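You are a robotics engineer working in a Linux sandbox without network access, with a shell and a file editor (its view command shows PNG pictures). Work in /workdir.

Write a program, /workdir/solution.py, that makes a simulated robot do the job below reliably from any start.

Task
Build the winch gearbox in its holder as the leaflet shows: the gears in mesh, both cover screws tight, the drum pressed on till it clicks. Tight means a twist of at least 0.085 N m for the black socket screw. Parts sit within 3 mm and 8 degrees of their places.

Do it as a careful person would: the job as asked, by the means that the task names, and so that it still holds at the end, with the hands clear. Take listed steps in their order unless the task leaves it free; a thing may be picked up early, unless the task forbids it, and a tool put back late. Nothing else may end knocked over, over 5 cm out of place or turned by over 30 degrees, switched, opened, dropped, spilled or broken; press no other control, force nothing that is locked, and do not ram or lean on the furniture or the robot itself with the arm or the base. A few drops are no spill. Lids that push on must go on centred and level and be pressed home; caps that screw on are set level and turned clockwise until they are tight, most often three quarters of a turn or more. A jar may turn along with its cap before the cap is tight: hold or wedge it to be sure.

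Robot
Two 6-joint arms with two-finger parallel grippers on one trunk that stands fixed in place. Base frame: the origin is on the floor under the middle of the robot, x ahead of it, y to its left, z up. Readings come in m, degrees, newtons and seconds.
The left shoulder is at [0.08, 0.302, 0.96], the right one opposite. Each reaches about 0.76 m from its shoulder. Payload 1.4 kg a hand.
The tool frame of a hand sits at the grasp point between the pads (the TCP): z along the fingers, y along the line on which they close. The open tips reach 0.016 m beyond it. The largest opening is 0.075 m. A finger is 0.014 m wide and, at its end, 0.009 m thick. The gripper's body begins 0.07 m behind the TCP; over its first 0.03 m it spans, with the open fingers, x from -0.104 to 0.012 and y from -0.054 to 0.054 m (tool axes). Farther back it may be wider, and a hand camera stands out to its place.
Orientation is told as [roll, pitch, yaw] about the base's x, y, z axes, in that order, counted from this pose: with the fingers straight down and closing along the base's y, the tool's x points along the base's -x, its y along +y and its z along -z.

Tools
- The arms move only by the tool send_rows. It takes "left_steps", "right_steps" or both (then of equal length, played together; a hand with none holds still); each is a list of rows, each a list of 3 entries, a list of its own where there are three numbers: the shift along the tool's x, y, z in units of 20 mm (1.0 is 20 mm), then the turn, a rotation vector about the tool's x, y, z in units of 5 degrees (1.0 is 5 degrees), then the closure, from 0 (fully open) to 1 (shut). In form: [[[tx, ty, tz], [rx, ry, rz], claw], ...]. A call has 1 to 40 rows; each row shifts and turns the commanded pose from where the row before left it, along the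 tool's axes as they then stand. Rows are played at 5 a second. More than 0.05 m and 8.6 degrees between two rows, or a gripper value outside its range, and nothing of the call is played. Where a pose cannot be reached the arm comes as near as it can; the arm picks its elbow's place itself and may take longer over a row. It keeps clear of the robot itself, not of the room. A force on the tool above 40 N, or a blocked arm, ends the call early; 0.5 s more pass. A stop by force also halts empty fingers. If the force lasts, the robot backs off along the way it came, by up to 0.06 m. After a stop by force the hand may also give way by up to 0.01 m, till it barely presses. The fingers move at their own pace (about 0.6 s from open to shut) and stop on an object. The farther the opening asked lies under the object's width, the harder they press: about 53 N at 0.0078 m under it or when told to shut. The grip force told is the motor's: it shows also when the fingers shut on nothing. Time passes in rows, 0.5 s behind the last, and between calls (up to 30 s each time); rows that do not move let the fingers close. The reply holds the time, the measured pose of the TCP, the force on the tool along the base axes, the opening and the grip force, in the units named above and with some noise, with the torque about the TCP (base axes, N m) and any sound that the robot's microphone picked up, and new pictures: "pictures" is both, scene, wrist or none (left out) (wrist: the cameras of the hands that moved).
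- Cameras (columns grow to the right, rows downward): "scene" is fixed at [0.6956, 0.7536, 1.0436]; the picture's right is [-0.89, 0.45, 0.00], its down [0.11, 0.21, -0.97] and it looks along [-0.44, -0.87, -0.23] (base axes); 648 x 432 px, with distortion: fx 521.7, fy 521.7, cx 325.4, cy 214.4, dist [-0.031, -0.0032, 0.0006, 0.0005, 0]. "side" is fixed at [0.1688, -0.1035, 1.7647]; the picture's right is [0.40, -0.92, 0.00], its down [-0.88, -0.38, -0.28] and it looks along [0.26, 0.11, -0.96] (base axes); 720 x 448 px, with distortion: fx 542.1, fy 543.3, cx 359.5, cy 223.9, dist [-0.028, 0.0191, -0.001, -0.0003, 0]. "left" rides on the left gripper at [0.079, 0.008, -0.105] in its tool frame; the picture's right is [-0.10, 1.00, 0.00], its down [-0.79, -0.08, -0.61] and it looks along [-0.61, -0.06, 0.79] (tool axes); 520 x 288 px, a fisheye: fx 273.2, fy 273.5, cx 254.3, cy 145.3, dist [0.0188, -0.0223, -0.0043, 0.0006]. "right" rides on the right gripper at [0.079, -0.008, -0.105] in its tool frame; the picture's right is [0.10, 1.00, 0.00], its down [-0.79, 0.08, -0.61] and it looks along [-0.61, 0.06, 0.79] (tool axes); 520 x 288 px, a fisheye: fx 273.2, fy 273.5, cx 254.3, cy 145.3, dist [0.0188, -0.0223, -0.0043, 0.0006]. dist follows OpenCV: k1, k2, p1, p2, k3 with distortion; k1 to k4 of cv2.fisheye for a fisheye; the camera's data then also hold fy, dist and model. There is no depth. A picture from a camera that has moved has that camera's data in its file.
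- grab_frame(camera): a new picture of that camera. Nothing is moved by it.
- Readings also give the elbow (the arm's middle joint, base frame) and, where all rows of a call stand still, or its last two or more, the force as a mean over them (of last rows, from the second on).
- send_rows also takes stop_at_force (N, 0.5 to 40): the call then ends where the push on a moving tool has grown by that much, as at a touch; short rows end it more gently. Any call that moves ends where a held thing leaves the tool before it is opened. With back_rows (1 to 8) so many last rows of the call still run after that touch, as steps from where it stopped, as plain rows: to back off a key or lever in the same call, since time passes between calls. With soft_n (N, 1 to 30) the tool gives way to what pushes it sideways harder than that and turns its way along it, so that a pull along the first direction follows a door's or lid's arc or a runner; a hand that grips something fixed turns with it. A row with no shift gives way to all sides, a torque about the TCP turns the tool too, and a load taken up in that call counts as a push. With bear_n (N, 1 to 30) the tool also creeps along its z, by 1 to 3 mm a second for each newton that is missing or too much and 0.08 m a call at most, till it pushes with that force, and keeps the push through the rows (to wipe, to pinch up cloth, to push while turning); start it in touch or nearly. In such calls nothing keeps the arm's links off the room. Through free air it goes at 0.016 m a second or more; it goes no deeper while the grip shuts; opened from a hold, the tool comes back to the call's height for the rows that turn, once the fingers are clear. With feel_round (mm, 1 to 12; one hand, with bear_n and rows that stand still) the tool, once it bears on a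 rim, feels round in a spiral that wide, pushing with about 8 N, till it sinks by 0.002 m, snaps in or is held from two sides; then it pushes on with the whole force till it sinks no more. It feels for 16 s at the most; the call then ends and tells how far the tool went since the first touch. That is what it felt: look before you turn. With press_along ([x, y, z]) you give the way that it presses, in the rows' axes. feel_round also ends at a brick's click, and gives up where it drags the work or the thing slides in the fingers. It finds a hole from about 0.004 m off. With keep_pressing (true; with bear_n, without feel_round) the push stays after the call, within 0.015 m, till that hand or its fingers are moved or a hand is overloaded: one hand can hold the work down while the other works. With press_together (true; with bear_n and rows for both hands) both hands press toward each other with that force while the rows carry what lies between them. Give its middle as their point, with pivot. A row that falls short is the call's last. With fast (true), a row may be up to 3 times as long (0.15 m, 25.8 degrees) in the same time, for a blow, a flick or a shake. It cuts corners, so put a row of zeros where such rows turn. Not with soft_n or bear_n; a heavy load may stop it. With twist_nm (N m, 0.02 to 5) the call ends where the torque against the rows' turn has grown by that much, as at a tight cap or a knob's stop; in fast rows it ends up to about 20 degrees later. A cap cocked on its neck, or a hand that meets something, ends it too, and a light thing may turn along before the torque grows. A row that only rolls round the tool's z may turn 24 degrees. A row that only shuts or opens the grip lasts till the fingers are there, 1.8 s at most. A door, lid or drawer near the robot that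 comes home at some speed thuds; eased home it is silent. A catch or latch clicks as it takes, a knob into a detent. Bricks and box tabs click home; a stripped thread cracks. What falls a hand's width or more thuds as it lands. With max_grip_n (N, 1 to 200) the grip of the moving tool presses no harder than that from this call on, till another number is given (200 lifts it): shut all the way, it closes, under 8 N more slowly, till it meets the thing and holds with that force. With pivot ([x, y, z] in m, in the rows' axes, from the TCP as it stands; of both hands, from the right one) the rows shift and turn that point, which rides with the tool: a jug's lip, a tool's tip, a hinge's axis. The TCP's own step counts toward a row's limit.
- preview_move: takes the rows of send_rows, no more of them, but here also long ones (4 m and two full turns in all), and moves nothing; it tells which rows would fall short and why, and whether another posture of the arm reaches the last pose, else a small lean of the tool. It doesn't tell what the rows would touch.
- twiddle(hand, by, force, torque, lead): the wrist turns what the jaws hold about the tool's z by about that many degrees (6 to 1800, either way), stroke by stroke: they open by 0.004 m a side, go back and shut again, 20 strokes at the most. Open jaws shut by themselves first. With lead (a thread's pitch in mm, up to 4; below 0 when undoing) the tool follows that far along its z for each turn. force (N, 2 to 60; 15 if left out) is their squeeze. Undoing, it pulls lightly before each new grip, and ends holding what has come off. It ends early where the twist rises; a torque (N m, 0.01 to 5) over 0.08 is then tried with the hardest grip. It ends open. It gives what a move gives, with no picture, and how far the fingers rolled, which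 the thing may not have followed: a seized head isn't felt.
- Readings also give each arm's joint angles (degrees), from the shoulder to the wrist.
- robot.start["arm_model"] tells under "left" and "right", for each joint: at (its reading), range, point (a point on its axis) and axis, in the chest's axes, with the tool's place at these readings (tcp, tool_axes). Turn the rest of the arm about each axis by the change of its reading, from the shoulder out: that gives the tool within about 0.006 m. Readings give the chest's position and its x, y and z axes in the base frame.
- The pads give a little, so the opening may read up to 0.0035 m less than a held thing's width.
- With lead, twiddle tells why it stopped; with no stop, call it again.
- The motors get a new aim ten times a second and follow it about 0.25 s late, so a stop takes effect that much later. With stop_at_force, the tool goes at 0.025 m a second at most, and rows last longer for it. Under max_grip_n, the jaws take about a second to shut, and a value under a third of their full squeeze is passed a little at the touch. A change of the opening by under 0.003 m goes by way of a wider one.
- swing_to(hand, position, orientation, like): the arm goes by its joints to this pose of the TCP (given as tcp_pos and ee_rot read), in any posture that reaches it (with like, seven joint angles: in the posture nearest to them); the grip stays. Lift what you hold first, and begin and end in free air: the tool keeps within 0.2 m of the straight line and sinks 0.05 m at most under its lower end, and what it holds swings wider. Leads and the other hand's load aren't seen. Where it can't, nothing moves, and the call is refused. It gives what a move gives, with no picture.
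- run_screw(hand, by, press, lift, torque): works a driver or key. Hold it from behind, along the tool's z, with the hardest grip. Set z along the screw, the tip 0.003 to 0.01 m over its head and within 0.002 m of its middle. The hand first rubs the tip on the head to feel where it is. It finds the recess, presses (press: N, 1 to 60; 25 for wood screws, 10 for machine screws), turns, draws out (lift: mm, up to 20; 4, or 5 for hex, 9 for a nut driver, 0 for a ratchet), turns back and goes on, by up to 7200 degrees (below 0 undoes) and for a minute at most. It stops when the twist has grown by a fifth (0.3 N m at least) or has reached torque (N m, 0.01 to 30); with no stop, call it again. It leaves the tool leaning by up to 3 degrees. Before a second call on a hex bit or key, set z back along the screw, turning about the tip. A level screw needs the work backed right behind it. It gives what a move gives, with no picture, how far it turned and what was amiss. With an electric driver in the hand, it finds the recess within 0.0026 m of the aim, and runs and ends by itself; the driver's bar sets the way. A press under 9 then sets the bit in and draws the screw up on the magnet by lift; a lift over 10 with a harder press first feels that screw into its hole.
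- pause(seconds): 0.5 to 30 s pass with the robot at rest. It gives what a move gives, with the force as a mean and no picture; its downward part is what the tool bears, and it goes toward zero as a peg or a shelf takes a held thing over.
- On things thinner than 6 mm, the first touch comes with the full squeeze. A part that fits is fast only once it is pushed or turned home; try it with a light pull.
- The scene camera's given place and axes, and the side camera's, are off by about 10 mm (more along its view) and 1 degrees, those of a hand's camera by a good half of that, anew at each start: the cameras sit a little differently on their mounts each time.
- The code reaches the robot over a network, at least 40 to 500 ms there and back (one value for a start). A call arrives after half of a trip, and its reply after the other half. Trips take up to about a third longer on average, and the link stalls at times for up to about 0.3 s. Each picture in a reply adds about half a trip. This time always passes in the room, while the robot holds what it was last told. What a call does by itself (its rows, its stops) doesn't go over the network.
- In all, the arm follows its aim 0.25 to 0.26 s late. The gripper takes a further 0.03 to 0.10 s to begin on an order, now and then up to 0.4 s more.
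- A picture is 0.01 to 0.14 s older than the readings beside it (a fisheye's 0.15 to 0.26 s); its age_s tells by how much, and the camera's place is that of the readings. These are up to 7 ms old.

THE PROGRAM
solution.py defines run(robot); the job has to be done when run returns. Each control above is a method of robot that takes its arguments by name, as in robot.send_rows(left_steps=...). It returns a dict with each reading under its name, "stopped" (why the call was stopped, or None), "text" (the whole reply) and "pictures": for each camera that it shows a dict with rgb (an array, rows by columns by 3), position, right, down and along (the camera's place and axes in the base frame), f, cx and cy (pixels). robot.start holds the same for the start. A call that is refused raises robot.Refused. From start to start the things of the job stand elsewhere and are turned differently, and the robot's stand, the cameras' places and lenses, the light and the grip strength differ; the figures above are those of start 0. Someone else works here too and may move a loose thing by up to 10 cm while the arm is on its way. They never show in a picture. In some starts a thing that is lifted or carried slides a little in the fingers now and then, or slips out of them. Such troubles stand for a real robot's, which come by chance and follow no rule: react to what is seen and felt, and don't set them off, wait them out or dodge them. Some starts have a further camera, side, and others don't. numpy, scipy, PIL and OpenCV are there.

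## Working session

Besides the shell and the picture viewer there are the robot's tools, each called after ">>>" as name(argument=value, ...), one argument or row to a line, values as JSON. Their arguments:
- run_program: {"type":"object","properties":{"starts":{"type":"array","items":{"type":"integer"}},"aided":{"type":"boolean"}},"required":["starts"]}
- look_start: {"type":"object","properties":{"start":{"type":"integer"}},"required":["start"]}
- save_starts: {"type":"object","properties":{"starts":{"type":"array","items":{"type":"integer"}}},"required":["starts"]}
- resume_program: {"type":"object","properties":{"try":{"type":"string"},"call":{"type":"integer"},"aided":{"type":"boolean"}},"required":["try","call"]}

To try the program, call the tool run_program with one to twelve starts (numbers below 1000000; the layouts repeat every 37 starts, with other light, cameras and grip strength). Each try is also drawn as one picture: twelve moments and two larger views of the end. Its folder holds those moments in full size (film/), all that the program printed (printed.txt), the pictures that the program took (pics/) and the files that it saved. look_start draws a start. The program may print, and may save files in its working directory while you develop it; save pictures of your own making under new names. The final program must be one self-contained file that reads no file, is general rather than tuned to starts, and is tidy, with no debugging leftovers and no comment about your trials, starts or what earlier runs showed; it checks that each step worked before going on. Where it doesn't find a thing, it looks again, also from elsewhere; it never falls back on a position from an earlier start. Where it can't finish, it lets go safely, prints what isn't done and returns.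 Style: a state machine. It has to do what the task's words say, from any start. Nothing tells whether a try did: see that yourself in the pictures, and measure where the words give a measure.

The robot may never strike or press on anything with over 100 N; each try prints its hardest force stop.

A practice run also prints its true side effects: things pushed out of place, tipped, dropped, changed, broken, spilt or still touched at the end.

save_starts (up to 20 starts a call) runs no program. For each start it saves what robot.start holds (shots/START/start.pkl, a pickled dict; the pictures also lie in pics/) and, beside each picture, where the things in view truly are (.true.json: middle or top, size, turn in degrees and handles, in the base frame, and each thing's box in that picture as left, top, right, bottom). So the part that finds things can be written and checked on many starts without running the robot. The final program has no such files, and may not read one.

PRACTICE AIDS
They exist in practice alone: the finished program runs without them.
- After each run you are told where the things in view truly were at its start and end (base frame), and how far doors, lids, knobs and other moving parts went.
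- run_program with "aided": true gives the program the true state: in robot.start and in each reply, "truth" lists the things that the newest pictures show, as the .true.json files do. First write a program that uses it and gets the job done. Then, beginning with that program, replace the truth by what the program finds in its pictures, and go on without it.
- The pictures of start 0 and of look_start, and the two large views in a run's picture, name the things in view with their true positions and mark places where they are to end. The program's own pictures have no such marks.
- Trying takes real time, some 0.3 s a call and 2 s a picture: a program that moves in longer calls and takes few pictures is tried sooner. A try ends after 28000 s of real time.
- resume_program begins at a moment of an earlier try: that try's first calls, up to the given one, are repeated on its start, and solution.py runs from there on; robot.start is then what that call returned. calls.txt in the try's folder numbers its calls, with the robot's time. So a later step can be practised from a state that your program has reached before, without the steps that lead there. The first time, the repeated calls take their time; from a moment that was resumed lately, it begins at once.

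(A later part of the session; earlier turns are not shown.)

```bash
cd /workdir; for r in 72 38 54 65 22; do echo == $r; grep -n TROUBLE runs/039_start$r/log.txt | cut -c1-150; done; cat lg.sh; cat dev/jobdev.py
```

```text
== 72
725: 459 1306.5 !! TROUBLE no way was found to take the drum
767: 496 1456.8 !! TROUBLE no way was found to take the drum
809: 533 1587.7 !! TROUBLE no way was found to take the drum
851: 570 1722.8 !! TROUBLE no way was found to take the drum
== 38
280: 178  400.9 !! TROUBLE the orange gear is not where it was
438: 280  604.1 !! TROUBLE the fingers stand 4 mm apart on the blue gear
451: 289  619.5 !! TROUBLE the fingers stand 4 mm apart on the blue gear
553: 344  735.3 !! TROUBLE the part has slipped out of the fingers
589: 384  843.8 !! TROUBLE the screw is not where it was
610: 394  879.3 !! TROUBLE no way was found to take the screw
638: 428  979.3 !! TROUBLE the screw is not where it was
668: 444 1030.1 !! TROUBLE the fingers stand 0 mm apart on the screw
690: 455 1064.9 !! TROUBLE no way was found to take the screw
722: 489 1160.5 !! TROUBLE no way was found to take the screw
742: 518 1233.4 !! TROUBLE no way was found to take the screw
== 54
31:  40  130.2 !! TROUBLE the bush is not where it was
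154: 135  346.8 !! TROUBLE the fingers stand 0 mm apart on the bush
167: 144  362.3 !! TROUBLE the fingers stand 0 mm apart on the bush
547: 355  861.3 !! TROUBLE the cover is not where it was
728: 464 1178.1 !! TROUBLE the part has slipped out of the fingers
== 65
83:  69  184.6 !! TROUBLE the fingers stand 0 mm apart on the bush
230: 192  473.4 !! TROUBLE the bush does not go in
263: 206  517.0 !! TROUBLE the fingers stand 0 mm apart on the bush
400: 322  772.1 !! TROUBLE the bush does not go in
532: 432 1017.6 !! TROUBLE the bush does not go in
670: 548 1276.7 !! TROUBLE the bush does not go in
808: 664 1533.3 !! TROUBLE the bush does not go in
946: 780 1792.2 !! TROUBLE the bush does not go in
== 22
326: 199  471.8 !! TROUBLE the pinion is not where it was
444: 267  618.9 !! TROUBLE the hand met something on the way down to the cover
487: 292  691.4 !! TROUBLE the fingers stand 0 mm apart on the cover
525: 316  757.4 !! TROUBLE the fingers stand 6 mm apart on the cover
566: 339  821.7 !! TROUBLE the fingers stand 0 mm apart on the cover
672: 398  970.7 !! TROUBLE the screw is not where it was
#!/bin/bash
# lg.sh RUN from to : compact log
awk -v a=$2 -v b=$3 '$1>=a && $1<=b' /workdir/runs/$1/log.txt | sed -E 's/ +/ /g; s/\[ /[/g; s/\(.rel., array\(//; s/\)\)//; s/\.([] ,])/\1/g' | cut -d' ' -f2,4- | cut -c1-${W:-170}
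# ---- logging wrappers ----
def _truth(kind, p):
    c = [t for t in REC.truth or [] if all(w in t['name'] for w in kind.split())]
    t = min(c, key=lambda t: norm(np.array(t['centre']) - p)) if c else None
    return t and (t['centre'], t['tilt'], t['yaw'])
def _sounds(r): return ' | '.join(l for l in r['text'].split('\n') if not any(k in l for k in ('left_', 'right_', 'chest', 't: ', 'joints allow', 'stopped in')))
def _state(name):
    f = getattr(Job, name)
    def g(self):
        L('==', name, self.todo[0].kind if self.todo else '')
        try: nxt = f(self)
        except Trouble as e: L('!! TROUBLE', e); raise
        if name == 'choose' and self.plan and self.todo:
            p = self.plan; L('   plan', p.thing.kind, mm(p.thing.pose.p), p.arm.hand, p.angles, mm(p.opening), 'goal', mm(p.goal.p), round((p.goal @ p.held().inv()).yaw), 'step' if p.step else 'ASIDE', p.merit, 'BLIND' * bool(p.blind), 'tilt', round((p.goal @ p.held().inv()).tilt))
        if name in ('search', 'examine'):
            t = self.thing; L('   found', t.kind, mm(t.middle), round(t.pose.yaw), round(t.lean), _truth(t.kind, t.middle), nxt.__name__)
        if name == 'survey':
            b = self.bench; L('   case', mm(b.case.p), b.case.yaw, 'block', b.block and mm(b.block.p), *[f'{t.kind}{"~" * int(not t.upright)} {np.round(t.pose.p * 1e3).astype(int)}' for t in b.loose])
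        return nxt
    g.__name__ = name; setattr(Job, name, g)
STATES = 'orient survey search examine choose approach grip carry set_down thread seat feel inspect take_again reach_screw run_down tighten check_screw press recover put_aside finish'.split()
_measure = Job.measure
def _m(self, shot, outline, pose, cov, search=2.0):
    out, share = _measure(self, shot, outline, pose, cov, search); who = sys._getframe(1).f_code.co_name
    L('     ', who, mm(out.p), 'd', dm(out.minus(pose)), f'share {share:.2f}', '' if shot.located else 'UNLOCATED', _truth(self.thing.kind, out.p) or '' if who != 'see_case' else '')
    if who != 'see_case':
        big = np.ptp(outline(UP)[0], axis=0).max() > .06; zoomed(shot, [(outline, out)], who, 165 if big else 70)
    return out, share
Job.measure = _m
_send = Arm.send
def _s(self, rows, aim, **k):
    if REC.t > CAP[0]: L('## CAP'); raise ValueError('cap')
    r = _send(self, rows, aim, **k); who = [sys._getframe(i).f_code.co_name for i in (1, 2, 3)]
    if who[0] == 'snap': return r
    p = (self.pose @ JOB.held).p if JOB.held else self.pose.p
    near = JOB.held and JOB.plan.step and JOB.bench.case.inv() @ p - [0, JOB.plan.step.place, 0]
    L('        ', who[2] if who[1] == 'sink' else '', who[1], who[0], len(rows), ('rel', mm(near)) if JOB.held and JOB.plan.step and norm(near[:2]) < .02 else mm(p), 'F', self.force.round(0), 'w', mm(self.width), 'STOP' * bool(r), ('T', self.value('wrist_torque')[2], round(self.pose.yaw)) if who[0] == 'twist' or who[1] == 'run_down' else '', _sounds(self.reply)[:300])
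    return r
Arm.send = _s
_look = Arm.look
def _l(self, picture=None):
    fresh = picture is None
    if fresh: picture = self.snap(); was = self.pose
    s = _look(self, picture); who = sys._getframe(1).f_code.co_name
    if fresh:
        rel = JOB.held and JOB.plan.step and who == 'thread' and mm(JOB.bench.case.inv() @ JOB.part.p - [0, JOB.plan.step.place, 0])
        L('      look', who, mm(self.pose.p - was.p), '' if s.located else 'UNLOCATED', rel if isinstance(rel, np.ndarray) else '')
    return s
Arm.look = _l
_sb = Job.see_block
def _sb1(self, shot):
    was = self.thing.pose.p; o = _sb(self, shot); L('      see_block', o, mm(self.thing.pose.p), mm(self.thing.pose.p - was), _truth(self.thing.kind, was)); return o
Job.see_block = _sb1
JOB = None; SKIP = (); _skips = [0]
def dev_main(robot):
    global JOB
    for n in STATES:
        if hasattr(Job, n): _state(n)
    JOB = Job(robot)
    if SKIP:
        f = Job.survey
        def survey(self):
            n = f(self); self.todo = [s for k, s in enumerate(LEAFLET) if k not in SKIP]; Job.survey = f; return n
        Job.survey = survey
    JOB.run()
def skip_failures(most=3):
    _recover = Job.recover
    def recover(self):
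        nxt = _recover(self)
        if not self.held and self.troubles > most:
            L('## SKIP STEP'); self.arm.set_opening(.05); self.plan = None; self.troubles = self.plans = 0; self.todo.pop(0); _skips[0] += 1
            return self.choose if _skips[0] < 4 else self.finish
        return nxt
    Job.recover = recover
CAP = [1900]
_lk = Thing.likeness
def _lk1(self, shot):
    o = _lk(self, shot)
    if sys._getframe(1).f_code.co_name in ('inspect', 'see_thing'): L('      likeness', o[0])
    return o
Thing.likeness = _lk1
_st = shaft_top
def shaft_top(shot, up):
    o = _st(shot, up); L('      shaft_top', mm(o[0]), o[1], _truth('steel shaft', up.p - UP * .025)); return o
```

```bash
cd /workdir; cat src/g_plan.py
```

```text
# --------------------------------------------------------------------------
# How to take a part, where to put it, and the way there
# --------------------------------------------------------------------------

# A step of the leaflet: the work, the part, its place along the case, and the heights over the
# table at which its foot enters and at which it is seated. Both screws have to be in their
# threads before one of them clamps the cover.
Step = collections.namedtuple('Step', 'work kind place entry seat')
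LEAFLET = [Step(work, kind, place, entry * MM, seat * MM) for work, kind, place, entry, seat in (
    *(('fit', 'bush', place, 16, 8) for place in (IN, OUT, MID)),
    *(('fit', 'short shaft', place, 21.5, 7.5) for place in (IN, MID)),
    ('fit', 'long shaft', OUT, 21.5, 7.5),
    ('fit', 'spacer', OUT, 65.5, 21.5),
    ('fit', 'orange gear', MID, 50.5, 21.5),
    ('fit', 'pinion', IN, 50.5, 21.5),
    ('fit', 'blue gear', OUT, 65.5, 30.5),
    ('fit', 'cover', 0, 65.5, 42),
    *(('fit', 'screw', place, 48, 42) for place in SCREW_HOLES),
    ('start', 'screw', SCREW_HOLES[1], 48, 42),
    *(('tighten', 'screw', place, 48, 42) for place in SCREW_HOLES),
    ('fit', 'drum', OUT, 65.5, 52))]

# How far over a part's foot the fingertips end, its width there, and the least and the most
# that the fingers may lean when it is fitted.
Grip = collections.namedtuple('Grip', 'height width least most')
GRIPS = {kind: Grip(height * MM, width * MM, *leans) for kind, height, width, *leans in (
    ('bush', 7.7, 17, -15, 15), ('short shaft', 31, 6, -50, 50), ('long shaft', 46, 6, -50, 50),
    ('spacer', 2, 11, -4, 15), ('orange gear', 10.5, 18, -4, 15), ('pinion', 10.5, 11, -4, 15),
    ('blue gear', 2, 48, -4, 15), ('cover', 1, 54, -4, 15), ('screw', 10.7, 10, -15, 25), ('drum', 8, 30, -8, 15))}
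# The same for parts on their side or head, with the fingertips a little under that point of the axis.
LYING_GRIPS = {kind: Grip(height * MM, width * MM, -lean, lean) for kind, height, width, lean in (
    ('bush', 6.7, 17, 0), ('short shaft', 35, 6, 50), ('long shaft', 50, 6, 50), ('spacer', 1.5, 11, 0),
    ('pinion', 1.5, 18, 0), ('screw', 11.5, 10, 35), ('drum', 17, 30, 0))}
ON_SHAFT = ('spacer', 'orange gear', 'pinion', 'blue gear', 'cover', 'drum')
STEADY_TILT = 8                     # at about this lean, a load from below does not bend the wrist
TILTS = (STEADY_TILT, 12, 15, 20, 25, 30, 40, 47, 50), (4, 0, -4, -8, -14)
PORCH = 0.255                       # from this x on, the hand can turn clear of the trunk
TRUNK_SHADE = 0.165                 # short of this x, the trunk is in a hand camera's view
EASY = 10 * MM                      # the reach to spare at poses that need not be exact
LET_GO = 7 * MM                     # how much wider than a part the fingers open to leave it
ROUND_HEAD = 20 * MM                # the opening with which they go round a screw's head


def lying(thing):
    return thing.lean > 45 and thing.kind in LYING_GRIPS


def grip_of(thing):
    return (LYING_GRIPS if lying(thing) else GRIPS)[thing.kind]


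def grip_point(thing):
    """Where a part is gripped, in its own frame. The cover is held by the hole that meets its shaft first."""
    return at((0, (OUT + 5 * MM) * (thing.kind == 'cover')), grip_of(thing).height)


def may_lean(thing, tilt):
    return grip_of(thing).least - 1 < tilt < grip_of(thing).most + 1


def grasp_of(thing, yaw, tilt, roll=0.0):
    """The tool's pose for gripping a thing, with the heading counted from the thing's own."""
    grip, slope = grip_of(thing), np.sin(np.radians(abs(roll)))
    point = thing.pose @ grip_point(thing)
    if lying(thing):
        point[2] = max(point[2] - 4.5 * MM, thing.underside + 0.3 * MM)
    else:
        point[2] = max(point[2], TABLE + 1.2 * MM + (grip.width / 2 + 14 * MM) * slope)
    return tips_at(point, attitude(thing.pose.yaw + yaw, tilt, roll))


def between_pads(thing, tool):
    """The pose in the tool frame that a part takes once the pads have squeezed it."""
    held, point = tool.inv() @ thing.pose, grip_point(thing)
    R = held.R
    for k in (2, 1) if thing.kind == 'cover' else (2,):
        R = turn(cross(R[:, k], unit(R[:, k] * [1, 0, 1]))) @ R
    return Pose((held @ point) * [1, 0, 1] - R @ point, R)


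def swivel(arm, pose):
    """The tool's heading, counted from the direction in which the arm reaches out."""
    out = pose.p - arm_base(arm.hand)
    return wrap(pose.yaw - np.degrees(np.arctan2(out[1], out[0])))


def clear_view(arm, relief, pose, points):
    """The share of the points to which the camera has a clear line with the tool at this pose."""
    eye = pose @ arm.mount.p
    return relief.seen(eye, points) * (eye[0] > TRUNK_SHADE)


def rate(arm, relief, pose, widths, rise, sight):
    """How good a pose is by reach, room and the view of the points sight; -inf if impossible."""
    if abs(swivel(arm, pose)) > 125 or posture(arm.hand, pose)[2] < -0.025:
        return -np.inf
    if any(norm(pose.p - other.p) < 0.015 and angle_between(pose.R, other.R) < 20 for other in arm.barred):
        return -np.inf
    spare = arm.spare(pose, rise)
    room = relief.room(pose, *widths) if spare > 3 * MM else 0
    if not room:
        return -np.inf
    view = clear_view(arm, relief, pose.shifted(UP * rise / 2), sight)
    across = max(0, -SIDE[arm.hand] * pose.p[1])
    return (min(spare / 0.03, 1) - (min(spare - 0.016, 0) / 0.008) ** 2 + min(np.log(room), 1.8) + 2 * view
            - (swivel(arm, pose) / 110) ** 2 / 2 - 5 * across)


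class Plan:
    """Which arm takes a thing and how, and the pose in which the thing is to be left."""

    def __init__(self, arm, thing, angles, opening):
        self.arm, self.thing, self.angles, self.opening = arm, thing, angles, opening
        self.width = grip_of(thing).width
        self.merit = self.goal = self.step = None
        self.blind = False          # whether the hand won't see the thing well as it takes it

    def grasp(self):
        return grasp_of(self.thing, *self.angles)

    def held(self):
        return between_pads(self.thing, self.grasp())


def best(plans):
    return max((plan for plan in plans if plan and plan.merit > -np.inf), key=lambda plan: plan.merit, default=None)


def rim_of(thing):
    """Points around a thing where it is gripped."""
    return ring(grip_of(thing).width / 2, 0, 8)[0] + thing.pose @ np.maximum(grip_point(thing), (-1, -1, 3 * MM))


def plan_grasp(arm, thing, relief, tilt, roll=0, askew=False):
    """The best way for this arm to take the thing with this lean of the fingers, or None."""
    width, sight = grip_of(thing).width, rim_of(thing)
    if thing.kind == 'cover':
        ways = [(side + skew, abs(skew)) for side in (-90, 90) for skew in (range(-25, 26, 5) if askew else (0,))]
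    elif 8 < thing.lean < 172:
        ways = [(end + skew, abs(skew)) for end in (0, 180) for skew in (range(-45, 46, 15) if askew else (0,))]
    else:
        ways = [(yaw, 0) for yaw in range(-180, 180, 6 if askew else 12)]
    for spread in (14 * MM, 8 * MM, 4 * MM)[:2 if thing.upright else 3]:
        plans = []
        for yaw, skew in ways:
            across = (width + 14 * MM * np.sin(np.radians(skew))) / np.cos(np.radians(skew))
            plan = Plan(arm, thing, (yaw, tilt, roll), min(across + spread, OPENING))
            grasp = plan.grasp()
            steady = grasp.R @ attitude(0, STEADY_TILT)[2]
            slant = np.degrees(np.arccos(np.clip(steady @ thing.pose.R[:, 2], -1, 1)))
            plan.merit = (rate(arm, relief, grasp, (width, plan.opening), 0.02, sight)
                          - 0.04 * (slant + skew + 2 * abs(roll)) + 50 * spread)
            plans.append(plan)
        plan = best(plans)
        if plan:
            plan.blind = not thing.upright or clear_view(arm, relief, plan.grasp().shifted(UP * 0.01), sight) < 0.7
            return plan
    return None


def slide(arm, pose):
    """How far the joints let the hand slide outward at this pose, for each length that it is held back from sinking."""
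    points, axes, _ = posture(arm.hand, pose)
    shoulder, wrist = (-cross(axes[k], pose.p - points[k])[2] for k in (1, 3))
    return 2.1 + 14 * wrist - 4 * shoulder


def plan_goal(plan, held, goals, rise, relief):
    """The merit and the pose of the best of these goals for a part that is held so."""
    arm, widths = plan.arm, (plan.width, plan.width + LET_GO)
    sight = ring(5 * MM, min(rise, 0.01), 8)[0] + goals[0].p
    goals = [goal for goal in goals if abs(swivel(arm, goal @ held.inv())) < 88] or goals
    return max(((rate(arm, relief, goal @ held.inv(), widths, rise, sight), goal) for goal in goals),
               key=lambda rated: rated[0])


def plan_fitting(arms, bench, thing, step):
    """The best way to take a thing straight to its seat, or None."""
    around = bench.relief([thing])
    within = bench.relief([thing] + bench.at_place(step.place))
    seats = [bench.case @ Pose([0, step.place, step.seat + 0.7 * MM], spin(yaw))
             for yaw in range(0, 360, 360 if thing.kind == 'cover' else 12)]
    plans = []
    for arm, tilts in itertools.product(arms, TILTS):
        for tilt in (tilt for tilt in tilts if may_lean(thing, tilt - thing.lean)):
            plan = plan_grasp(arm, thing, around, tilt)
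            if plan and may_lean(thing, (seats[0] @ plan.held().inv()).tilt):
                merit, plan.goal = plan_goal(plan, plan.held(), seats, step.entry - step.seat + 0.015, within)
                if thing.kind in ON_SHAFT + ('bush',):
                    merit -= 1.5 * abs(slide(arm, plan.goal @ plan.held().inv())) ** 1.5
                plan.merit, plan.step = plan.merit + merit, step
                if plan.merit > -np.inf and any(p.arm is arm and p.merit > plan.merit for p in plans):
                    break
                plans.append(plan)
    return best(plans)


def free_spots(bench, thing, relief):
    """Some places on the mat with room for the thing and the fingers, the handiest first."""
    taken = (relief.layers[1][::2, ::2] > 0) | ~bench.mat
    free = cv2.distanceTransform(np.uint8(~taken), cv2.DIST_L2, 5)[::4, ::4] * CELL
    spots = CELLS[::4, ::4] + UP * TABLE
    need = min(thing.shape.radius, CASE_HALF[0]) + 0.012
    out = np.min([norm(spots[..., :2] - arm_base(hand)[:2]) for hand in HANDS], 0)
    handy = 0.4 if thing.upright else 0.5
    cost = 3 * abs(out - handy) + norm(spots - thing.pose.p) - 6 * np.minimum(free, need + 0.035)
    kept = []
    for spot in spots[free > need][np.argsort(cost[free > need])]:
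        if len(kept) < 14 and all(norm(spot - other) > 0.03 for other in kept):
            kept.append(spot)
    return kept


def leaving(plan, held):
    """The pose over the origin in which to let go of a part, so that it rests as upright as it can."""
    width = plan.width + LET_GO

    def rated(R):
        part = Thing(plan.thing.kind, Pose([0, 0, 0], R)).on_level(0)
        drop = max(0, (headroom(width) - (part.pose @ held.inv() @ gripper_skin(width))[:, 2]).max() + 0.2 * MM)
        rest = part.rested().lean
        return rest + abs(part.lean - rest) + 3 * drop / MM, part.pose.shifted(UP * drop)

    turns = [np.eye(3)] + [attitude(0, tilt) @ held.R for tilt in range(-28, 46, 2)]
    return min(map(rated, turns), key=lambda option: option[0])[1]


def stands_up(thing, pose):
    return Thing(thing.kind, pose).rested().upright


def places_aside(plan, held, bench, relief):
    """Poses on free places of the mat in which to leave a part that is held so.

    One that stays on its side is turned with its foot away from the arm.
    """
    left, skin = leaving(plan, held), plan.thing.shape.skin()
    for spot in free_spots(bench, plan.thing, relief):
        goals = [Pose(spot + left.p, spin(yaw) @ left.R) for yaw in range(-180, 180, 15)]
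        goals = [goal for goal in goals if relief.lift(goal @ skin) < 0.5 * MM
                 and (goal.R[2, 2] > 0.7 or goal.R[:2, 2] @ (spot - arm_base(plan.arm.hand))[:2] < 0.02)]
        if goals:
            merit, goal = plan_goal(plan, held, goals, 0.02, relief)
            if merit > -np.inf:
                yield goal


def plans_aside(arms, bench, thing):
    """Ways to set a thing down on a free place of the mat."""
    relief = bench.relief([thing])
    straight = [(tilt,) for tilt in sum(TILTS, (-21,))]
    askew = list(itertools.product((-20, -10, 20, 30, 40, 45, 50), (-10, -5, 0, 5, 10), [True]))
    for around, ways in ((relief, straight), (relief, askew), (relief.daring(), askew)):
        plans = list(filter(None, (plan_grasp(arm, thing, around, *way) for arm in arms for way in ways)))
        if plans:
            break
    for plan in sorted(plans, key=lambda plan: (not stands_up(thing, leaving(plan, plan.held())), -plan.merit))[:3]:
        for plan.goal in places_aside(plan, plan.held(), bench, relief):
            yield plan


def plan_staging(arms, bench, thing, step):
    """A way to set a thing down where it can be taken up for its step; failing that, where it can be stood up."""
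    def fits(bench, there):
        return plan_fitting(arms, bench, there, step)

    def rises(bench, there):
        return any(stands_up(there, plan.goal) for plan in itertools.islice(plans_aside(arms, bench, there), 1))

    plans = [copy.copy(plan) for plan in itertools.islice(plans_aside(arms, bench, thing), 10)]
    for suits in (fits,) if thing.upright else (fits, rises):
        for plan in plans:
            there = Thing(thing.kind, plan.goal).rested()
            if suits(bench.with_moved(thing, there), there):
                return plan
    return plans[0] if plans and not thing.upright else None


def plan_step(arms, bench, step):
    """The next thing to do for a step of the leaflet, or None."""
    things = bench.of_kind(step.kind)
    for rider in bench.loose if step.kind == 'cover' else ():
        if rider.underside > things[0].underside + MM and covers(things[0].pose, CASE_HALF + 8 * MM, rider.middle):
            return next(plans_aside(arms, bench, rider), None)
    reversible = [thing for thing in things if thing.kind in REVERSIBLE and not thing.upright]
    for planner in (plan_fitting, plan_staging):
        for choice in (things, reversible):
            plan = best(planner(arms, bench, thing, step) for thing in choice)
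            if plan:
                return plan
            for thing in reversible:
                thing.reverse()
    return None


def plan_views(arms, bench, thing):
    """An arm, and two poses from which it has the thing in clear view from different sides."""
    relief, middle, options = bench.relief([thing]), thing.middle, []
    for arm in arms:
        views, ahead = [], -swivel(arm, Pose(middle))
        for yaw, tilt in itertools.product(range(-100, 101, 20), (0, -15, 20)):
            R = attitude(ahead + yaw, tilt)
            line_of_sight = R @ arm.mount.R @ unit(np.array([0, -0.22, 1]))
            for away in (0.18, 0.21, 0.25):
                point = middle - line_of_sight * away - R @ arm.mount.p
                pose = within_reach(arm, Pose(np.maximum(point, (PORCH, -1, 0)), R), EASY)
                x, y, z = (pose @ arm.mount).inv() @ middle
                framed = abs(x) < 0.6 * z and -0.42 * z < y < (0.25 if abs(x) < 0.12 * z else -0.08) * z
                if framed and arm.spare(pose) > 0 and relief.lift(pose @ gripper_skin(OPENING)) < -0.012:
                    views.append((3 * clear_view(arm, relief, pose, rim_of(thing)) - 8 * z - (yaw / 110) ** 2 / 2
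                                  - 0.01 * abs(tilt) - 5 * max(0, -SIDE[arm.hand] * pose.p[1]), yaw, pose))
                    break
        options += [(a[0] + b[0] + min(abs(a[1] - b[1]), 80) / 50, arm, [a[2], b[2]])
                    for a, b in itertools.combinations(views, 2)]
    if not options:
        raise Trouble(f'there is no view of the {thing.kind}')
    return max(options, key=lambda option: option[0])[1:]


def within_reach(arm, pose, margin=4 * MM):
    """The pose, drawn toward the middle of the arm's range till it has this much to spare."""
    base = arm_base(arm.hand)
    middle = at(base + 0.33 * unit(unit(at(pose.p - base, 0)) + [0.5, 0, 0]), min(pose.p[2] + 0.02, TABLE + 0.14))
    for _ in range(12):
        lack = margin - arm.spare(pose)
        if lack < 0:
            break
        pose = pose.shifted(unit(middle - pose.p) * min(lack + 2 * MM, 0.03))
    return pose


def between(arm, start, goal):
    """Poses on the line from start to goal, between which the wrist turns the way that it can."""
    turns = swivel(arm, start), swivel(arm, goal)
    leans = np.array([[start.tilt, start.roll], [goal.tilt, goal.roll]])
    count = 2 + int(max(norm(goal.p - start.p) / 0.035, norm(leans[1] - leans[0]) / 6,
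                        (abs(turns[1] - turns[0]) + abs(wrap(goal.yaw - turns[1] - start.yaw + turns[0]))) / 9))
    for share in np.linspace(0, 1, count):
        point = start.p + (goal.p - start.p) * share
        yaw = turns[0] + (turns[1] - turns[0]) * share - swivel(arm, Pose(point))
        yield Pose(point, attitude(yaw, *(leans[0] + (leans[1] - leans[0]) * share)))


def way_over(arm, start, goal, relief, skin, margin):
    """Poses on a level way from over start to over goal, on which the skin clears everything.

    Close to the trunk the hand does not turn: it goes straight out from there, and straight in.
    """
    porches = [pose.shifted([max(0, PORCH - pose.p[0]) * (pose.p[2] < TRUNK[:, 2].max()), 0, 0]) for pose in (start, goal)]
    course = [start, *between(arm, *porches), goal]
    level = TABLE
    for _ in range(3):
        poses = [within_reach(arm, Pose(at(pose.p, max(pose.p[2], level)), pose.R), margin) for pose in course]
        lacks = [relief.lift(pose @ skin) + 0.012 for pose in poses]
        if max(lacks) < MM:
            break
        level = max(max(level, pose.p[2]) + lack for pose, lack in zip(poses, lacks) if lack > 0)
    return poses


def way_up(arm, pose, level):
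    """Poses from this one up to a level, as straight as the arm's reach allows, in growing steps."""
    poses, step = [pose], 4 * MM
    while (height := pose.p[2] + step) < level:
        pose = Pose(at(poses[-1].p, height), pose.R)
        poses.append(within_reach(arm, pose))
        step = min(1.3 * step, 0.018)
    return poses


def head_grasp(point, yaw, gap=2.5 * MM):
    """The tool's pose for turning a screw at this point by its head, with the fingertips so far over the cover."""
    return Pose(at(point, TABLE + POST_TOP + Cover.height + gap + HEEL[2]), attitude(yaw, 0))


def plan_turning(arms, bench, screw):
    """The arm, and the headings from and to which its upright fingers can turn a screw clockwise."""
    relief, widths = bench.relief([screw]), (GRIPS['screw'].width, ROUND_HEAD + 2 * MM)
    point = head_grasp(screw.pose.p, 0).p
    yaws, options = np.arange(-130, 131, 10), []
    for arm in arms:
        ahead = -swivel(arm, Pose(point))
        merits = np.array([rate(arm, relief, head_grasp(point, ahead + yaw), widths, 0.02, point[None]) for yaw in yaws])
        options += [(merits[k:k + count].min() + 0.5 * count, arm, ahead + yaws[k + count - 1], ahead + yaws[k])
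                    for count in range(4, 14) for k in range(len(yaws) - count + 1)]
    merit, *plan = max(options, key=lambda option: option[0])
    if merit == -np.inf:
        raise Trouble('there is no room to turn the screw')
    return plan


class Hunt:
    """Where a hole may lie around its measured place, given where a part did not go in."""
    SPOTS = np.stack(np.meshgrid(*[np.arange(-16, 17) * 0.25 * MM] * 2, [0], indexing='ij'), -1)[:, :, 0]
    CAPTURE = 0.9 * MM

    def __init__(self, yaw, doubt):
        """The pads centre a part from the sides, so there is more doubt along the heading yaw."""
        local = self.SPOTS @ spin(yaw) / doubt
        self.odds = np.exp(-norm(local / (1, 0.7, 1)) ** 2 / 2) + 0.08 * np.exp(-norm(local / (2.5, 1.5, 1)) ** 2 / 2)

    def missed(self, offset):
        self.odds *= 1 - 0.85 * np.exp(-(norm(self.SPOTS - at(offset, 0)) / self.CAPTURE) ** 4)

    def chances(self):
        return cv2.GaussianBlur(self.odds, (0, 0), 2.4).ravel()

    def best(self):
        return self.SPOTS.reshape(-1, 3)[self.chances().argmax()]

    def promising(self, offset):
        away, chances = norm(self.SPOTS - at(offset, 0)).ravel(), self.chances()
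        return away.min() < MM and chances[away.argmin()] > 0.45 * chances.max()
```

```bash
cd /workdir; W=150 ./lg.sh 039_start65 30 130
```

```text
30 go_toward move 18 [369.5 -218.8 869.2] F [-0 -0 1] w 75.00 
32 go_toward move 22 [279.9 -100.4 870.3] F [0 -0 1] w 75.00 
34 go_toward move 10 [220.3 -147.5 881.2] F [-0 0 1] w 75.00 
35 case [280.3 100.2 740 ] 0.01 block [410.8 240.8 740 ] cover [427 -54 750] long shaft [411 258 748] short shaft [413 326 748] short shaft [412 292 7
35 == choose bush
35 plan bush [291.5 314.6 740 ] left (0, -8, 0) 31.00 goal [280.3 138.2 748.7] -84 step 7.52 tilt -8
35 == approach bush
36 go_toward move 25 [238.2 -430.7 948.3] F [-0 -1 2] w 75.00 
37 go_toward move 14 [292.1 315.5 777.9] F [-0 -0 2] w 31.00 
38 look approach [-0.2 -0.3 -0.6] 
38 see_thing [292.5 314 740 ] d [0 0 0 0.9 -0.6 -0 ] share 0.62 ([0.292, 0.314, 0.747], 0, 100.0)
38 likeness 0.81
38 == grip bush
39 descend move 3 [294 314.7 770.9] F [-1 -0 1] w 31.00 
40 look grip [-0.2 0.7 -0.2] 
40 see_thing [292.3 314.1 740 ] d [0 0 0 -0.1 0.1 -0 ] share 0.73 ([0.292, 0.314, 0.747], 0, 100.0)
40 likeness 0.82
41 descend move 3 [293.5 314.3 763.9] F [-0 0 1] w 31.00 
42 close_on set_opening 2 [293.8 313.6 763.9] F [-1 0 1] w 15.40 
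43 look close_on [0 0.6 -0.1] 
43 == carry bush
44 go_toward move 32 [-1.6, -2.1, 33.2] F [-1 2 1] w 15.40 
45 look carry [-0.3 1.4 -1 ] 
45 see_case [280.1 100 740 ] d [0 -0 0 -0.1 -0.2 0 ] share 0.71 
45 == thread bush
46 hover move 8 [-0.2, -1.2, 22.2] F [-1 0 1] w 15.40 
47 look thread [0.3 0.5 -0.1] [0.2 -0.5 22.1]
48 thread sink touch 14 [0.4, 0.2, 9.1] F [0 0 2] w 15.40 STOP 
48 == seat bush
49 let_go set_opening 2 [2.6, 0.6, 9 ] F [-1 -0 2] w 24.50 
49 == inspect bush
50 rise shift 8 [281.9 137.9 801 ] F [0 -0 -2] w 24.50 
51 look inspect [0.1 0.2 -0.1] 
51 see_case [279.8 100.2 740 ] d [0 -0 -0 -0.3 0.2 -0 ] share 0.67 
51 inspect [279.8 138 747.8] d [-0.3 -0.3 0 -0.4 0.1 -0.2] share 0.60 ([0.279, 0.138, 0.755], 0, 16.0)
51 likeness 0.25
51 == choose bush
51 plan bush [517.8 183 740 ] left (-72, -4, 0) 31.00 goal [279.8 78.2 748.7] 36 step 7.87 tilt -4
51 == approach bush
52 go_toward move 24 [519 182.6 780.8] F [0 -1 1] w 31.30 
53 look approach [-2.4 0.9 -1 ] 
53 see_thing [518.8 182.3 740 ] d [0 0 0 1 -0.7 -0 ] share 0.60 ([0.519, 0.182, 0.747], 0, -142.0)
53 likeness 0.84
53 == grip bush
54 descend move 3 [519.3 182.7 771 ] F [-0 -1 1] w 31.30 
55 look grip [-0 -0.2 0.1] 
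55 see_thing [518.8 182.7 740 ] d [0 0 0 0 0.4 0 ] share 0.64 ([0.519, 0.182, 0.747], 0, -142.0)
55 likeness 0.90
56 descend move 3 [518.9 182.8 763.8] F [0 -1 1] w 31.30 
57 close_on set_opening 2 [519.4 182.4 763.5] F [0 -1 1] w 15.40 
58 look close_on [0.1 0 -0.4] 
58 == carry bush
59 go_toward move 39 [1.4, -1.6, 32.3] F [-0 -0 1] w 15.40 
60 look carry [-0.6 0.7 -1 ] 
60 see_case [280 100.3 740 ] d [0 0 -0 0.1 0.1 0 ] share 0.79 
60 == thread bush
61 hover move 9 [0.4, -0.9, 20.5] F [0 -1 0] w 15.40 
62 look thread [0.2 0 -0.4] [0.4 -0.8 20 ]
63 thread sink touch 13 [0.4, -1.5, 14.2] F [-1 1 2] w 15.40 STOP 
64 twist_in wiggle 8 [-1.7, -2.3, 13.2] F [3 0 13] w 15.40 
65 hover move 12 [-1 , -1.4, 20.6] F [-0 -1 1] w 15.40 
66 look thread [-0.1 -0.4 0.4] [-1.2 -1.8 20.9]
67 hover move 8 [-0.8, -0.5, 20.8] F [-0 1 0] w 15.40 
68 look thread [-0.2 0.2 0 ] [-1.1 -0.4 20.8]
69 thread sink touch 13 [-2.1, -0.9, 15.1] F [0 -0 3] w 0.10 STOP 
69 !! TROUBLE the fingers stand 0 mm apart on the bush
69 == recover bush
70 recover set_opening 2 [278.6 78.1 778.2] F [-0 0 1] w 31.20 
70 == search bush
71 go_toward move 30 [276.9 77.2 880 ] F [-1 0 2] w 74.70 
72 look views_from [-0.1 -0.1 -0.7] 
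73 go_toward move 20 [277.1 77.6 879.9] F [-1 0 1] w 74.70 
74 look views_from [-0.3 -0.4 -0.9] 
75 go_toward move 34 [277.9 77.1 880 ] F [-0 0 1] w 74.70 
76 look views_from [-0.3 -0.3 -0.2] 
76 found bush [281.4 77.4 746.8] 0 0 ([0.279, 0.078, 0.755], 0, -36.0) examine
76 == examine bush
77 go_toward move 30 [277.9 71.5 797.6] F [0 0 2] w 74.70 
78 look views_from [0.5 1.1 -0.8] 
79 go_toward move 23 [274.3 75 824.2] F [0 1 1] w 74.70 
80 look views_from [-0.2 0.7 -0.3] 
80 see_thing [279.7 73.6 740 ] d [0 0 0 -0.9 -0.1 0 ] share 0.62 ([0.279, 0.078, 0.755], 0, -36.0)
80 likeness 0.62
80 see_thing [278.8 73.7 740 ] d [0 0 0 -0.9 0.1 -0 ] share 0.39 ([0.279, 0.078, 0.755], 0, -36.0)
80 likeness 0.53
80 found bush [283.5 76.9 746.8] 0 0 ([0.279, 0.078, 0.755], 0, -36.0) choose
80 == choose bush
80 plan bush [477.6 397.6 740 ] left (-84, -8, 0) 31.00 goal [279.9 78.3 748.7] 36 step 5.64 BLIND tilt -8
80 == examine bush
81 go_toward move 34 [481 376.9 793.7] F [-3 0 1] w 74.70 
82 look views_from [-0.1 -0.4 0.3] 
83 go_toward move 30 [454.7 390.8 861.2] F [-1 -0 1] w 74.70 
84 look views_from [-1.5 -0.2 0.7] 
84 see_thing [478.8 398 740 ] d [0 0 0 0.2 -0.1 -0 ] share 0.42 ([0.478, 0.398, 0.747], 0, -45.0)
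84 likeness 0.75
84 see_thing [478.3 397.7 740 ] d [0 0 0 -0.5 0.3 0 ] share 0.81 ([0.478, 0.398, 0.747], 0, -45.0)
84 likeness 0.74
84 found bush [478.3 397.7 746.7] 0 0 ([0.478, 0.398, 0.747], 0, -45.0) choose
84 == choose bush
84 plan bush [478.3 397.7 740 ] left (-84, -8, 0) 31.00 goal [279.9 78.3 748.7] 36 step 5.64 BLIND tilt -8
84 == approach bush
85 go_toward move 28 [479.1 394.8 843.9] F [0 0 2] w 31.60 
86 look approach [0.3 -0.9 0.7] 
86 == grip bush
87 descend move 19 [477.6 396.3 771.5] F [-0 -0 1] w 31.60 
88 look grip [-0.3 0.2 -0.7] 
89 descend move 3 [477.5 396.3 764.6] F [-0 0 2] w 31.60 
90 close_on set_opening 2 [478.1 395.8 763.8] F [-0 0 1] w 15.60 
91 look close_on [0.1 0.5 -0 ] 
91 == carry bush
93 go_toward move 45 [1.9, 0.7, 29.1] F [-1 0 2] w 15.60 
94 look carry [-0 0.1 -0.4] 
94 see_case [279.8 99.7 740 ] d [0 0 0.1 -0.2 -0.6 0 ] share 0.73 
94 == thread bush
95 hover move 9 [-0.9, -0.9, 21.1] F [-2 3 10] w 15.60 
96 look thread [0.9 1.2 0.7] [-0 0.2 21.8]
97 thread sink touch 14 [-0.3, 0.2, 22.4] F [2 0 3] w 15.60 STOP 
98 thread sink touch 14 [-0.5, 0.1, 22.5] F [2 0 1] w 15.60 STOP 
99 twist_in wiggle 8 [-3 , -2.2, 21.5] F [1 -0 8] w 15.60 
100 hover move 11 [1.3, 0.5, 26.7] F [-0 -1 2] w 15.60 
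101 look thread [-1.2 -1.4 -0.7] [0 -0.8 26 ]
102 thread sink touch 17 [-1 , -1.5, 21.7] F [0 -0 1] w 15.60 STOP 
103 thread sink touch 14 [-1.4, -2 , 21.6] F [2 1 2] w 15.60 STOP 
104 twist_in wiggle 8 [-3.6, -3 , 20.9] F [2 -0 9] w 15.60 
105 hover move 11 [1.3, 0.7, 20.6] F [-1 0 2] w 15.60 
106 look thread [0.4 0.4 0.1] [1.5 1.2 20.5]
107 thread sink touch 13 [1.2, 0.3, 16.7] F [-0 0 0] w 15.60 STOP 
108 twist_in wiggle 8 [-1.3, -1.3, 15.6] F [2 -0 7] w 15.60 
109 hover move 11 [0.6, 0.1, 20.9] F [-1 -1 1] w 15.60 
110 look thread [-0.2 -0.4 0 ] [0.3 -0.3 20.9]
111 thread sink touch 13 [-0.1, -1.9, 16.4] F [2 -0 1] w 15.60 STOP 
112 twist_in wiggle 8 [-2.7, -2.8, 15.5] F [2 -0 8] w 15.60 
113 hover move 11 [0.6, 0.3, 22 ] F [0 0 1] w 15.60 
114 look thread [-0.2 0 -0.3] [0.3 0.4 21.7]
115 thread sink touch 14 [0.5, -0.1, 16.1] F [3 -2 2] w 15.60 STOP 
116 twist_in wiggle 8 [-2.2, -2.5, 15.3] F [3 -1 9] w 15.60 
117 hover move 11 [-1.2, 0.1, 20.8] F [-0 0 1] w 15.60 
118 look thread [0.5 0.2 0.3] [-0.8 0.4 21.1]
119 thread sink touch 13 [-1.2, 0.2, 16.4] F [-2 1 1] w 15.60 STOP 
120 twist_in wiggle 8 [-4.2, -1.2, 15.8] F [4 -1 7] w 15.60 
121 hover move 11 [0 , 0.9, 21.5] F [-2 -1 1] w 15.60 
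122 look thread [-0.5 -0 -0 ] [-0.4 0.9 21.4]
123 thread sink touch 14 [-1 , 1.3, 16.4] F [-1 1 2] w 15.60 STOP 
124 twist_in wiggle 8 [-3.7, -0.6, 15.6] F [2 -0 8] w 15.60 
125 hover move 11 [0.2, 1.3, 20.5] F [0 0 2] w 15.60 
126 look thread [0.1 -0.2 -0.1] [0.3 1.3 20.4]
127 thread sink touch 13 [0.1, 0.9, 16.1] F [-1 0 1] w 15.60 STOP 
128 twist_in wiggle 8 [-2.7, -0.1, 15.6] F [3 -2 8] w 15.60 
129 hover move 12 [-1.7, 0.3, 21.6] F [-0 0 1] w 15.60 
130 look thread [0 -0.1 0.1] [-1.6 0.3 21.7]
```

```bash
cd /workdir; cat dev/tp.py; cat src/c_arm.py
```

```text
# true pose of one part (and the long shaft) relative to the case at given calls
import sys; sys.path.insert(0,'/workdir/dev')
from ds import *
log=readlog(sys.argv[1]); case=None; last=None
for n,(name,k,o) in enumerate(log):
    T=o.get('truth') or []
    c=[t for t in T if 'gearbox case' in t['name']]
    if c: case=c[0]
    if case is None or not int(sys.argv[2])<=n<=int(sys.argv[3]): continue
    out=[]
    for t in T:
        d=mm(np.array(t['centre'])-case['centre'])
        if abs(d[0])<40 and abs(d[1])<75 and any(w in t['name'] for w in sys.argv[4:]):
            out.append(f"{t['name'][:12]} {d[0]:.0f},{d[1]:.0f},{t['centre'][2]*1e3:.0f} t{t['tilt']}")
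    s=' | '.join(out)
    if s!=last: print(n,s); last=s
# --------------------------------------------------------------------------
# The arms
# --------------------------------------------------------------------------

UPPER_ARM, FOREARM, WRIST_LINK = 0.264, 0.2522, 0.074
WRIST_IN_TOOL = np.array([-0.044, 0.0, -0.1663])
ELBOW_CRANK = 13.76
PLAY = 0.009                                # radians: more than the play of the first joint
BEAM_CORNER = np.array([0.142, 0.833])      # x and z of the front top edge of the robot's trunk
HAND_BALLS = np.array([[85, 0, -115, 38], [-12, 23, -50, 47], [-12, -23, -50, 47]]) * MM
SQUARES = np.array([[i, j, 0] for i in range(-2, 3) for j in range(-2, 3)]) * GRID


def arm_base(hand):
    return np.array([0.06, 0.3 * SIDE[hand], 0.96])


def posture(hand, pose):
    """Points on the six joint axes, those axes, and how far the pose is within reach.

    The last is a length: the least of what is left of the arm's stretch, of the room before
    the trunk and of the joints' ranges, with a degree counted as two millimetres.
    """
    base, wrist, fingers = arm_base(hand), pose @ WRIST_IN_TOOL, pose.R[:, 2]
    out = unit(at(wrist - base, 0))
    pitch = np.array([-out[1], out[0], 0.0])
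    link = unit(fingers - pitch * (fingers @ pitch))
    shoulder, knuckle = base + 0.02 * out, wrist - WRIST_LINK * link
    span = norm(knuckle - shoulder)
    reach = min(span, UPPER_ARM + FOREARM - 1e-5)
    upper = (np.arctan2((knuckle - shoulder) @ out, knuckle[2] - shoulder[2])
             - np.arccos(min(1, (UPPER_ARM ** 2 + reach ** 2 - FOREARM ** 2) / (2 * UPPER_ARM * reach))))
    bend = np.arccos((reach ** 2 - UPPER_ARM ** 2 - FOREARM ** 2) / (2 * UPPER_ARM * FOREARM))
    elbow = shoulder + UPPER_ARM * (np.sin(upper) * out + np.cos(upper) * UP)
    swivel = cross(pitch, link)
    elbow_angle = np.degrees(bend) + ELBOW_CRANK
    wrist_angle = wrap(np.degrees(np.arctan2(link @ out, link[2]) - upper) - elbow_angle)
    roll_angle = np.degrees(np.arccos(np.clip(swivel @ pose.R[:, 0], -1, 1)))
    across = -SIDE[hand] * np.degrees(np.arctan2(out[1], out[0]))
    beam = norm(np.maximum((pose @ HAND_BALLS[:, :3])[:, ::2] - BEAM_CORNER, 0)) - HAND_BALLS[:, 3]
    spare = min(UPPER_ARM + FOREARM - span, beam.min(),
                2 * MM * min(170 - elbow_angle, 87 - abs(wrist_angle), 118 - roll_angle, 66 - across))
    return (np.array([base, shoulder, elbow, knuckle, wrist, wrist]),
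            np.array([UP, pitch, pitch, pitch, swivel, fingers]), spare)


class Correction:
    """Maps the pose that an arm reads to its true pose over the mat; learnt from pictures.

    Its terms are six joint offsets, the sag of four joints under their load, and a small
    turn and shift of the tool and a shift of the base.
    """
    MEAN = np.r_[np.zeros(6), np.radians([0.02, 0.15, 0.5, 0.4]), np.zeros(9)]
    SIGMA = np.r_[np.radians([0.5, 0.5, 0.8, 1.6, 1.5, 1.5, 0.03, 0.12, 0.2, 0.3, 0.35, 0.35, 0.35]),
                  np.array([1.5, 1.5, 1.5, 20, 20, 2]) * MM]
    MASSES = np.array([1.0, 1.0, 0.45, 0.4, 0.7])
    SCATTER = np.diag(np.square(np.r_[np.radians([0.28] * 3), [1.0 * MM] * 3]))

    def __init__(self, hand):
        self.hand = hand
        self.terms = self.MEAN.copy()
        self.covariance = np.diag(self.SIGMA ** 2)
        self.looks = []             # the latest readings, each with the pose that was seen at it
        self.rests = []             # and with what the terms leave unexplained of that

    def model(self, read):
        """The true pose by the terms alone, and how it changes with them."""
        points, axes, _ = posture(self.hand, read)
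        centres = np.array([(points[1] + points[2]) / 2, (points[2] + points[3]) / 2,
                            0.3 * points[3] + 0.7 * points[4], points[4], read @ np.array([-0.04, 0, -0.1])])
        moments = (cross(UP, axes[1:5, None]) * (centres - points[1:5, None])).sum(2)
        loads = -9.81 * np.triu(moments) @ self.MASSES
        angles = self.terms[:6] + np.r_[0, self.terms[6:10] * loads, 0]
        pose = read @ Pose(self.terms[13:16], turn(self.terms[10:13]))
        for point, axis, angle in zip(points[::-1], axes[::-1], angles[::-1]):
            R = turn(axis * angle)
            pose = Pose(point - R @ point, R) @ pose
        joints = np.r_[axes.T, cross(axes, pose.p - points).T]
        tool = np.kron(np.eye(2), pose.R)
        return pose.shifted(self.terms[16:]), np.c_[joints, joints[:, 1:5] * loads, tool, np.eye(6)[:, 3:]]

    def true(self, read):
        rest = np.zeros(6)
        for where, miss in self.rests:
            away = norm(read.p - where.p) + angle_between(read.R, where.R) * 2 * MM
            rest += (miss - rest) * np.exp(-(away / 0.06) ** 2)
        return self.model(read)[0].nudged(rest)

    def read(self, true, rounds=4):
        """The reading at which the tool truly has this pose."""
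        pose = true
        for _ in range(rounds):
            pose = pose.nudged(true.minus(self.true(pose)))
        return pose

    def doubt(self, read):
        J = self.model(read)[1]
        return J @ self.covariance @ J.T + self.SCATTER

    def learn(self, read, seen, covariance):
        """Takes in a pose that is known but for whole squares of the grid; None if it can't be."""
        pose, J = self.model(read)
        spread = J @ self.covariance @ J.T + self.SCATTER + covariance
        expected = self.true(read)
        misses = np.array([seen.shifted(shift).minus(expected) for shift in SQUARES])
        surprises = (misses * np.linalg.solve(spread, misses.T).T).sum(1)
        if surprises.min() > 70:
            return None
        seen = seen.shifted(SQUARES[surprises.argmin()])
        miss = seen.minus(pose)
        gain = self.covariance @ J.T @ np.linalg.inv(spread * max(1, miss @ np.linalg.solve(spread, miss) / 15))
        self.terms = self.terms + gain @ miss
        self.covariance = self.covariance - gain @ J @ self.covariance
        self.looks = self.looks[-2:] + [(read, seen)]
        self.rests = [(where, pose.minus(self.model(where)[0])) for where, pose in self.looks]
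        return seen

    def shift_base(self, shift):
        self.terms[16:] += shift
        self.looks = []


class Arm:
    """One arm with its gripper and camera. All poses given to it and by it are true poses."""

    def __init__(self, robot, hand):
        self.robot, self.hand = robot, hand
        self.correction = Correction(hand)
        self.reply = robot.start
        self.aim = self.reading()
        self.claw = 0.0
        self.nominal = self.reading().inv() @ camera_pose(robot.start['pictures'][hand])
        self.mount = None
        self.barred = []            # poses that have proved to be of no use
        self.clicked = False        # whether a catch has been heard since this was last cleared

    def value(self, name):
        return self.reply[f'{self.hand}_{name}']

    def reading(self):
        about_x, about_y, about_z = (turn(v) for v in np.diag(np.radians(self.value('ee_rot'))))
        return Pose(self.value('tcp_pos'), about_z @ about_y @ about_x @ FINGERS_DOWN)

    @property
    def pose(self):
        return self.correction.true(self.reading())

    @property
    def width(self):
        return self.value('gripper_width')

    @property
    def force(self):
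        return np.array(self.reply.get(f'{self.hand}_mean force', self.value('wrist_force')))

    def spare(self, pose, rise=0.0):
        """How far a pose is within reach, and the one so much above it."""
        read = self.correction.read(pose, 1)
        return min(posture(self.hand, read.shifted(UP * z))[2] for z in {0.0, rise})

    def beside(self, pose):
        """A pose from which the way to this one takes up the first joint's play, always to the same side."""
        return pose.shifted(cross(pose.p - arm_base(self.hand), UP) * PLAY)

    def rows(self, start, goal, step, swing=8.0):
        """Rows that lead straight from one commanded pose to another."""
        local = start.inv() @ goal
        twist = rotvec(local.R)
        count = int(np.ceil(max(norm(local.p) / step, np.degrees(norm(twist)) / swing, 1e-6)))
        return [[(turn(-twist * k / count) @ local.p / count / 0.02).tolist(),
                 (np.degrees(twist) / count / 5).tolist(), self.claw] for k in range(count)]

    def still(self, count):
        return [[[0, 0, 0], [0, 0, 0], self.claw]] * count

    def send(self, rows, aim, **options):
        """Plays rows, and tells why they were stopped. aim is where they leave the command."""
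        for k in range(0, len(rows), 40):
            self.reply = self.robot.send_rows(**{f'{self.hand}_steps': rows[k:k + 40]}, **options)
            self.clicked |= any(sound in str(self.reply.get('heard')) for sound in ('snap', 'click'))
            if self.reply['stopped'] or 'out of reach' in self.reply['text']:
                aim = self.reading()
                break
        self.aim = aim
        if 'left the tool' in (self.reply['stopped'] or ''):
            raise Trouble('the part has slipped out of the fingers')
        return self.reply['stopped']

    def path(self, poses, step, swing=8.0):
        """Rows through these poses, and the commanded pose at their end."""
        rows, aim = [], self.aim
        for pose in poses:
            goal = self.correction.read(pose)
            rows += self.rows(aim, goal, step, swing)
            aim = goal
        return rows, aim

    def can_pass(self, poses):
        """Whether the robot says that the arm would get through these poses."""
        rows, _ = self.path(poses[::-(1 + len(poses) // 40)][::-1], 1.0, 180)
        return 'fall short' not in self.robot.preview_move(**{f'{self.hand}_steps': rows})['text']

    def move(self, *poses, step=0.03, learn=0.0, opening=None, **options):
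        """Goes through the poses on straight lines, with the fingers set first; why it was stopped, if it was.

        The joints' friction leaves the hand off its command. What it leaves after a way down
        repeats itself, and the share learn of it is taken out of the ways that follow.
        """
        if opening is not None:
            self.claw = 1 - opening / OPENING
        rows, aim = self.path(poses, step)
        stopped = self.send(self.still(2 * (opening is not None)) + rows, aim, **options)
        now = self.reading()
        self.aim = self.aim.toward(now, 0.8 if norm(self.aim.p - now.p) > 4.5 * MM else learn)
        return stopped

    def touch(self, depth, force):
        """Goes slowly straight down, by depth at the most; whether the hand met something."""
        start = self.aim
        goal = self.shifted_aim(-UP * depth)
        stopped = self.send(self.rows(start, goal, 1.5 * MM), goal, stop_at_force=force)
        if stopped:
            now = self.reading()
            self.aim = start.toward(goal, (start.p[2] - now.p[2]) / (start.p[2] - goal.p[2])).toward(now, 0.3)
        return bool(stopped)

    def shifted_aim(self, way):
        now = self.reading()
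        return self.aim.nudged(self.correction.read(self.correction.true(now).shifted(way)).minus(now))

    def shift(self, way, step=2 * MM, settle=0, **options):
        """Goes on by this way from where the command stands."""
        aim = self.shifted_aim(way)
        return self.send(self.rows(self.aim, aim, step) + self.still(settle), aim, **options)

    def twist(self, angle, torque):
        """Turns the tool slowly about its own z, by angle at the most; whether it met this torque."""
        count = int(np.ceil(angle / 2))
        rows = [[[0, 0, 0], [0, 0, angle / count / 5], self.claw]] * count
        return 'torque' in (self.send(rows, self.aim @ Pose([0, 0, 0], spin(angle)), twist_nm=torque) or '')

    def wiggle(self, point, yaws, sink=0.0, **options):
        """Turns through these angles about the upright line through a point, sinking at the start."""
        now = self.reading()
        true = self.correction.true(now)
        rows, aim = [], self.aim
        for count, yaw in enumerate(yaws, 1):
            pose = Pose(point + spin(yaw) @ (true.p - point) - UP * sink * min(1, count / 3), spin(yaw) @ true.R)
            goal = self.aim.nudged(self.correction.read(pose).minus(now))
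            rows += self.rows(aim, goal, 0.01)
            aim = goal
        return self.send(rows, aim, **options)

    def set_opening(self, width, **options):
        self.claw = float(np.clip(1 - width / OPENING, 0, 1))
        return self.send(self.still(2), self.aim, **options)

    def snap(self):
        """A picture with the pose that the arm reads. Pictures are late, so the arm rests for a row first."""
        self.send(self.still(1), self.aim, pictures='wrist')
        return dict(self.reply['pictures'][self.hand], read=self.reading())

    def look(self, picture=None):
        """A picture with the camera's true pose. What it tells is learnt by the correction."""
        picture = picture or self.snap()
        read = picture['read']
        tool = self.correction.true(read)
        shot = Shot(picture, tool @ self.mount)
        shot.hidden = gripper_mask(shot, tool, self.width) | trunk_mask(shot)
        lever = np.eye(6)
        lever[3:, :3] = cross(np.eye(3), shot.pose.p - tool.p).T
        doubt = lever @ self.correction.doubt(read) @ lever.T
        found = locate_on_grid(shot, 2.5 * np.sqrt(np.diag(doubt)))
        back = np.linalg.inv(lever)
        seen = found and self.correction.learn(read, found[0] @ self.mount.inv(), back @ found[1] @ back.T)
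        shot.located = seen is not None
        shot.tool = seen or tool
        shot.pose = shot.tool @ self.mount
        return shot
```

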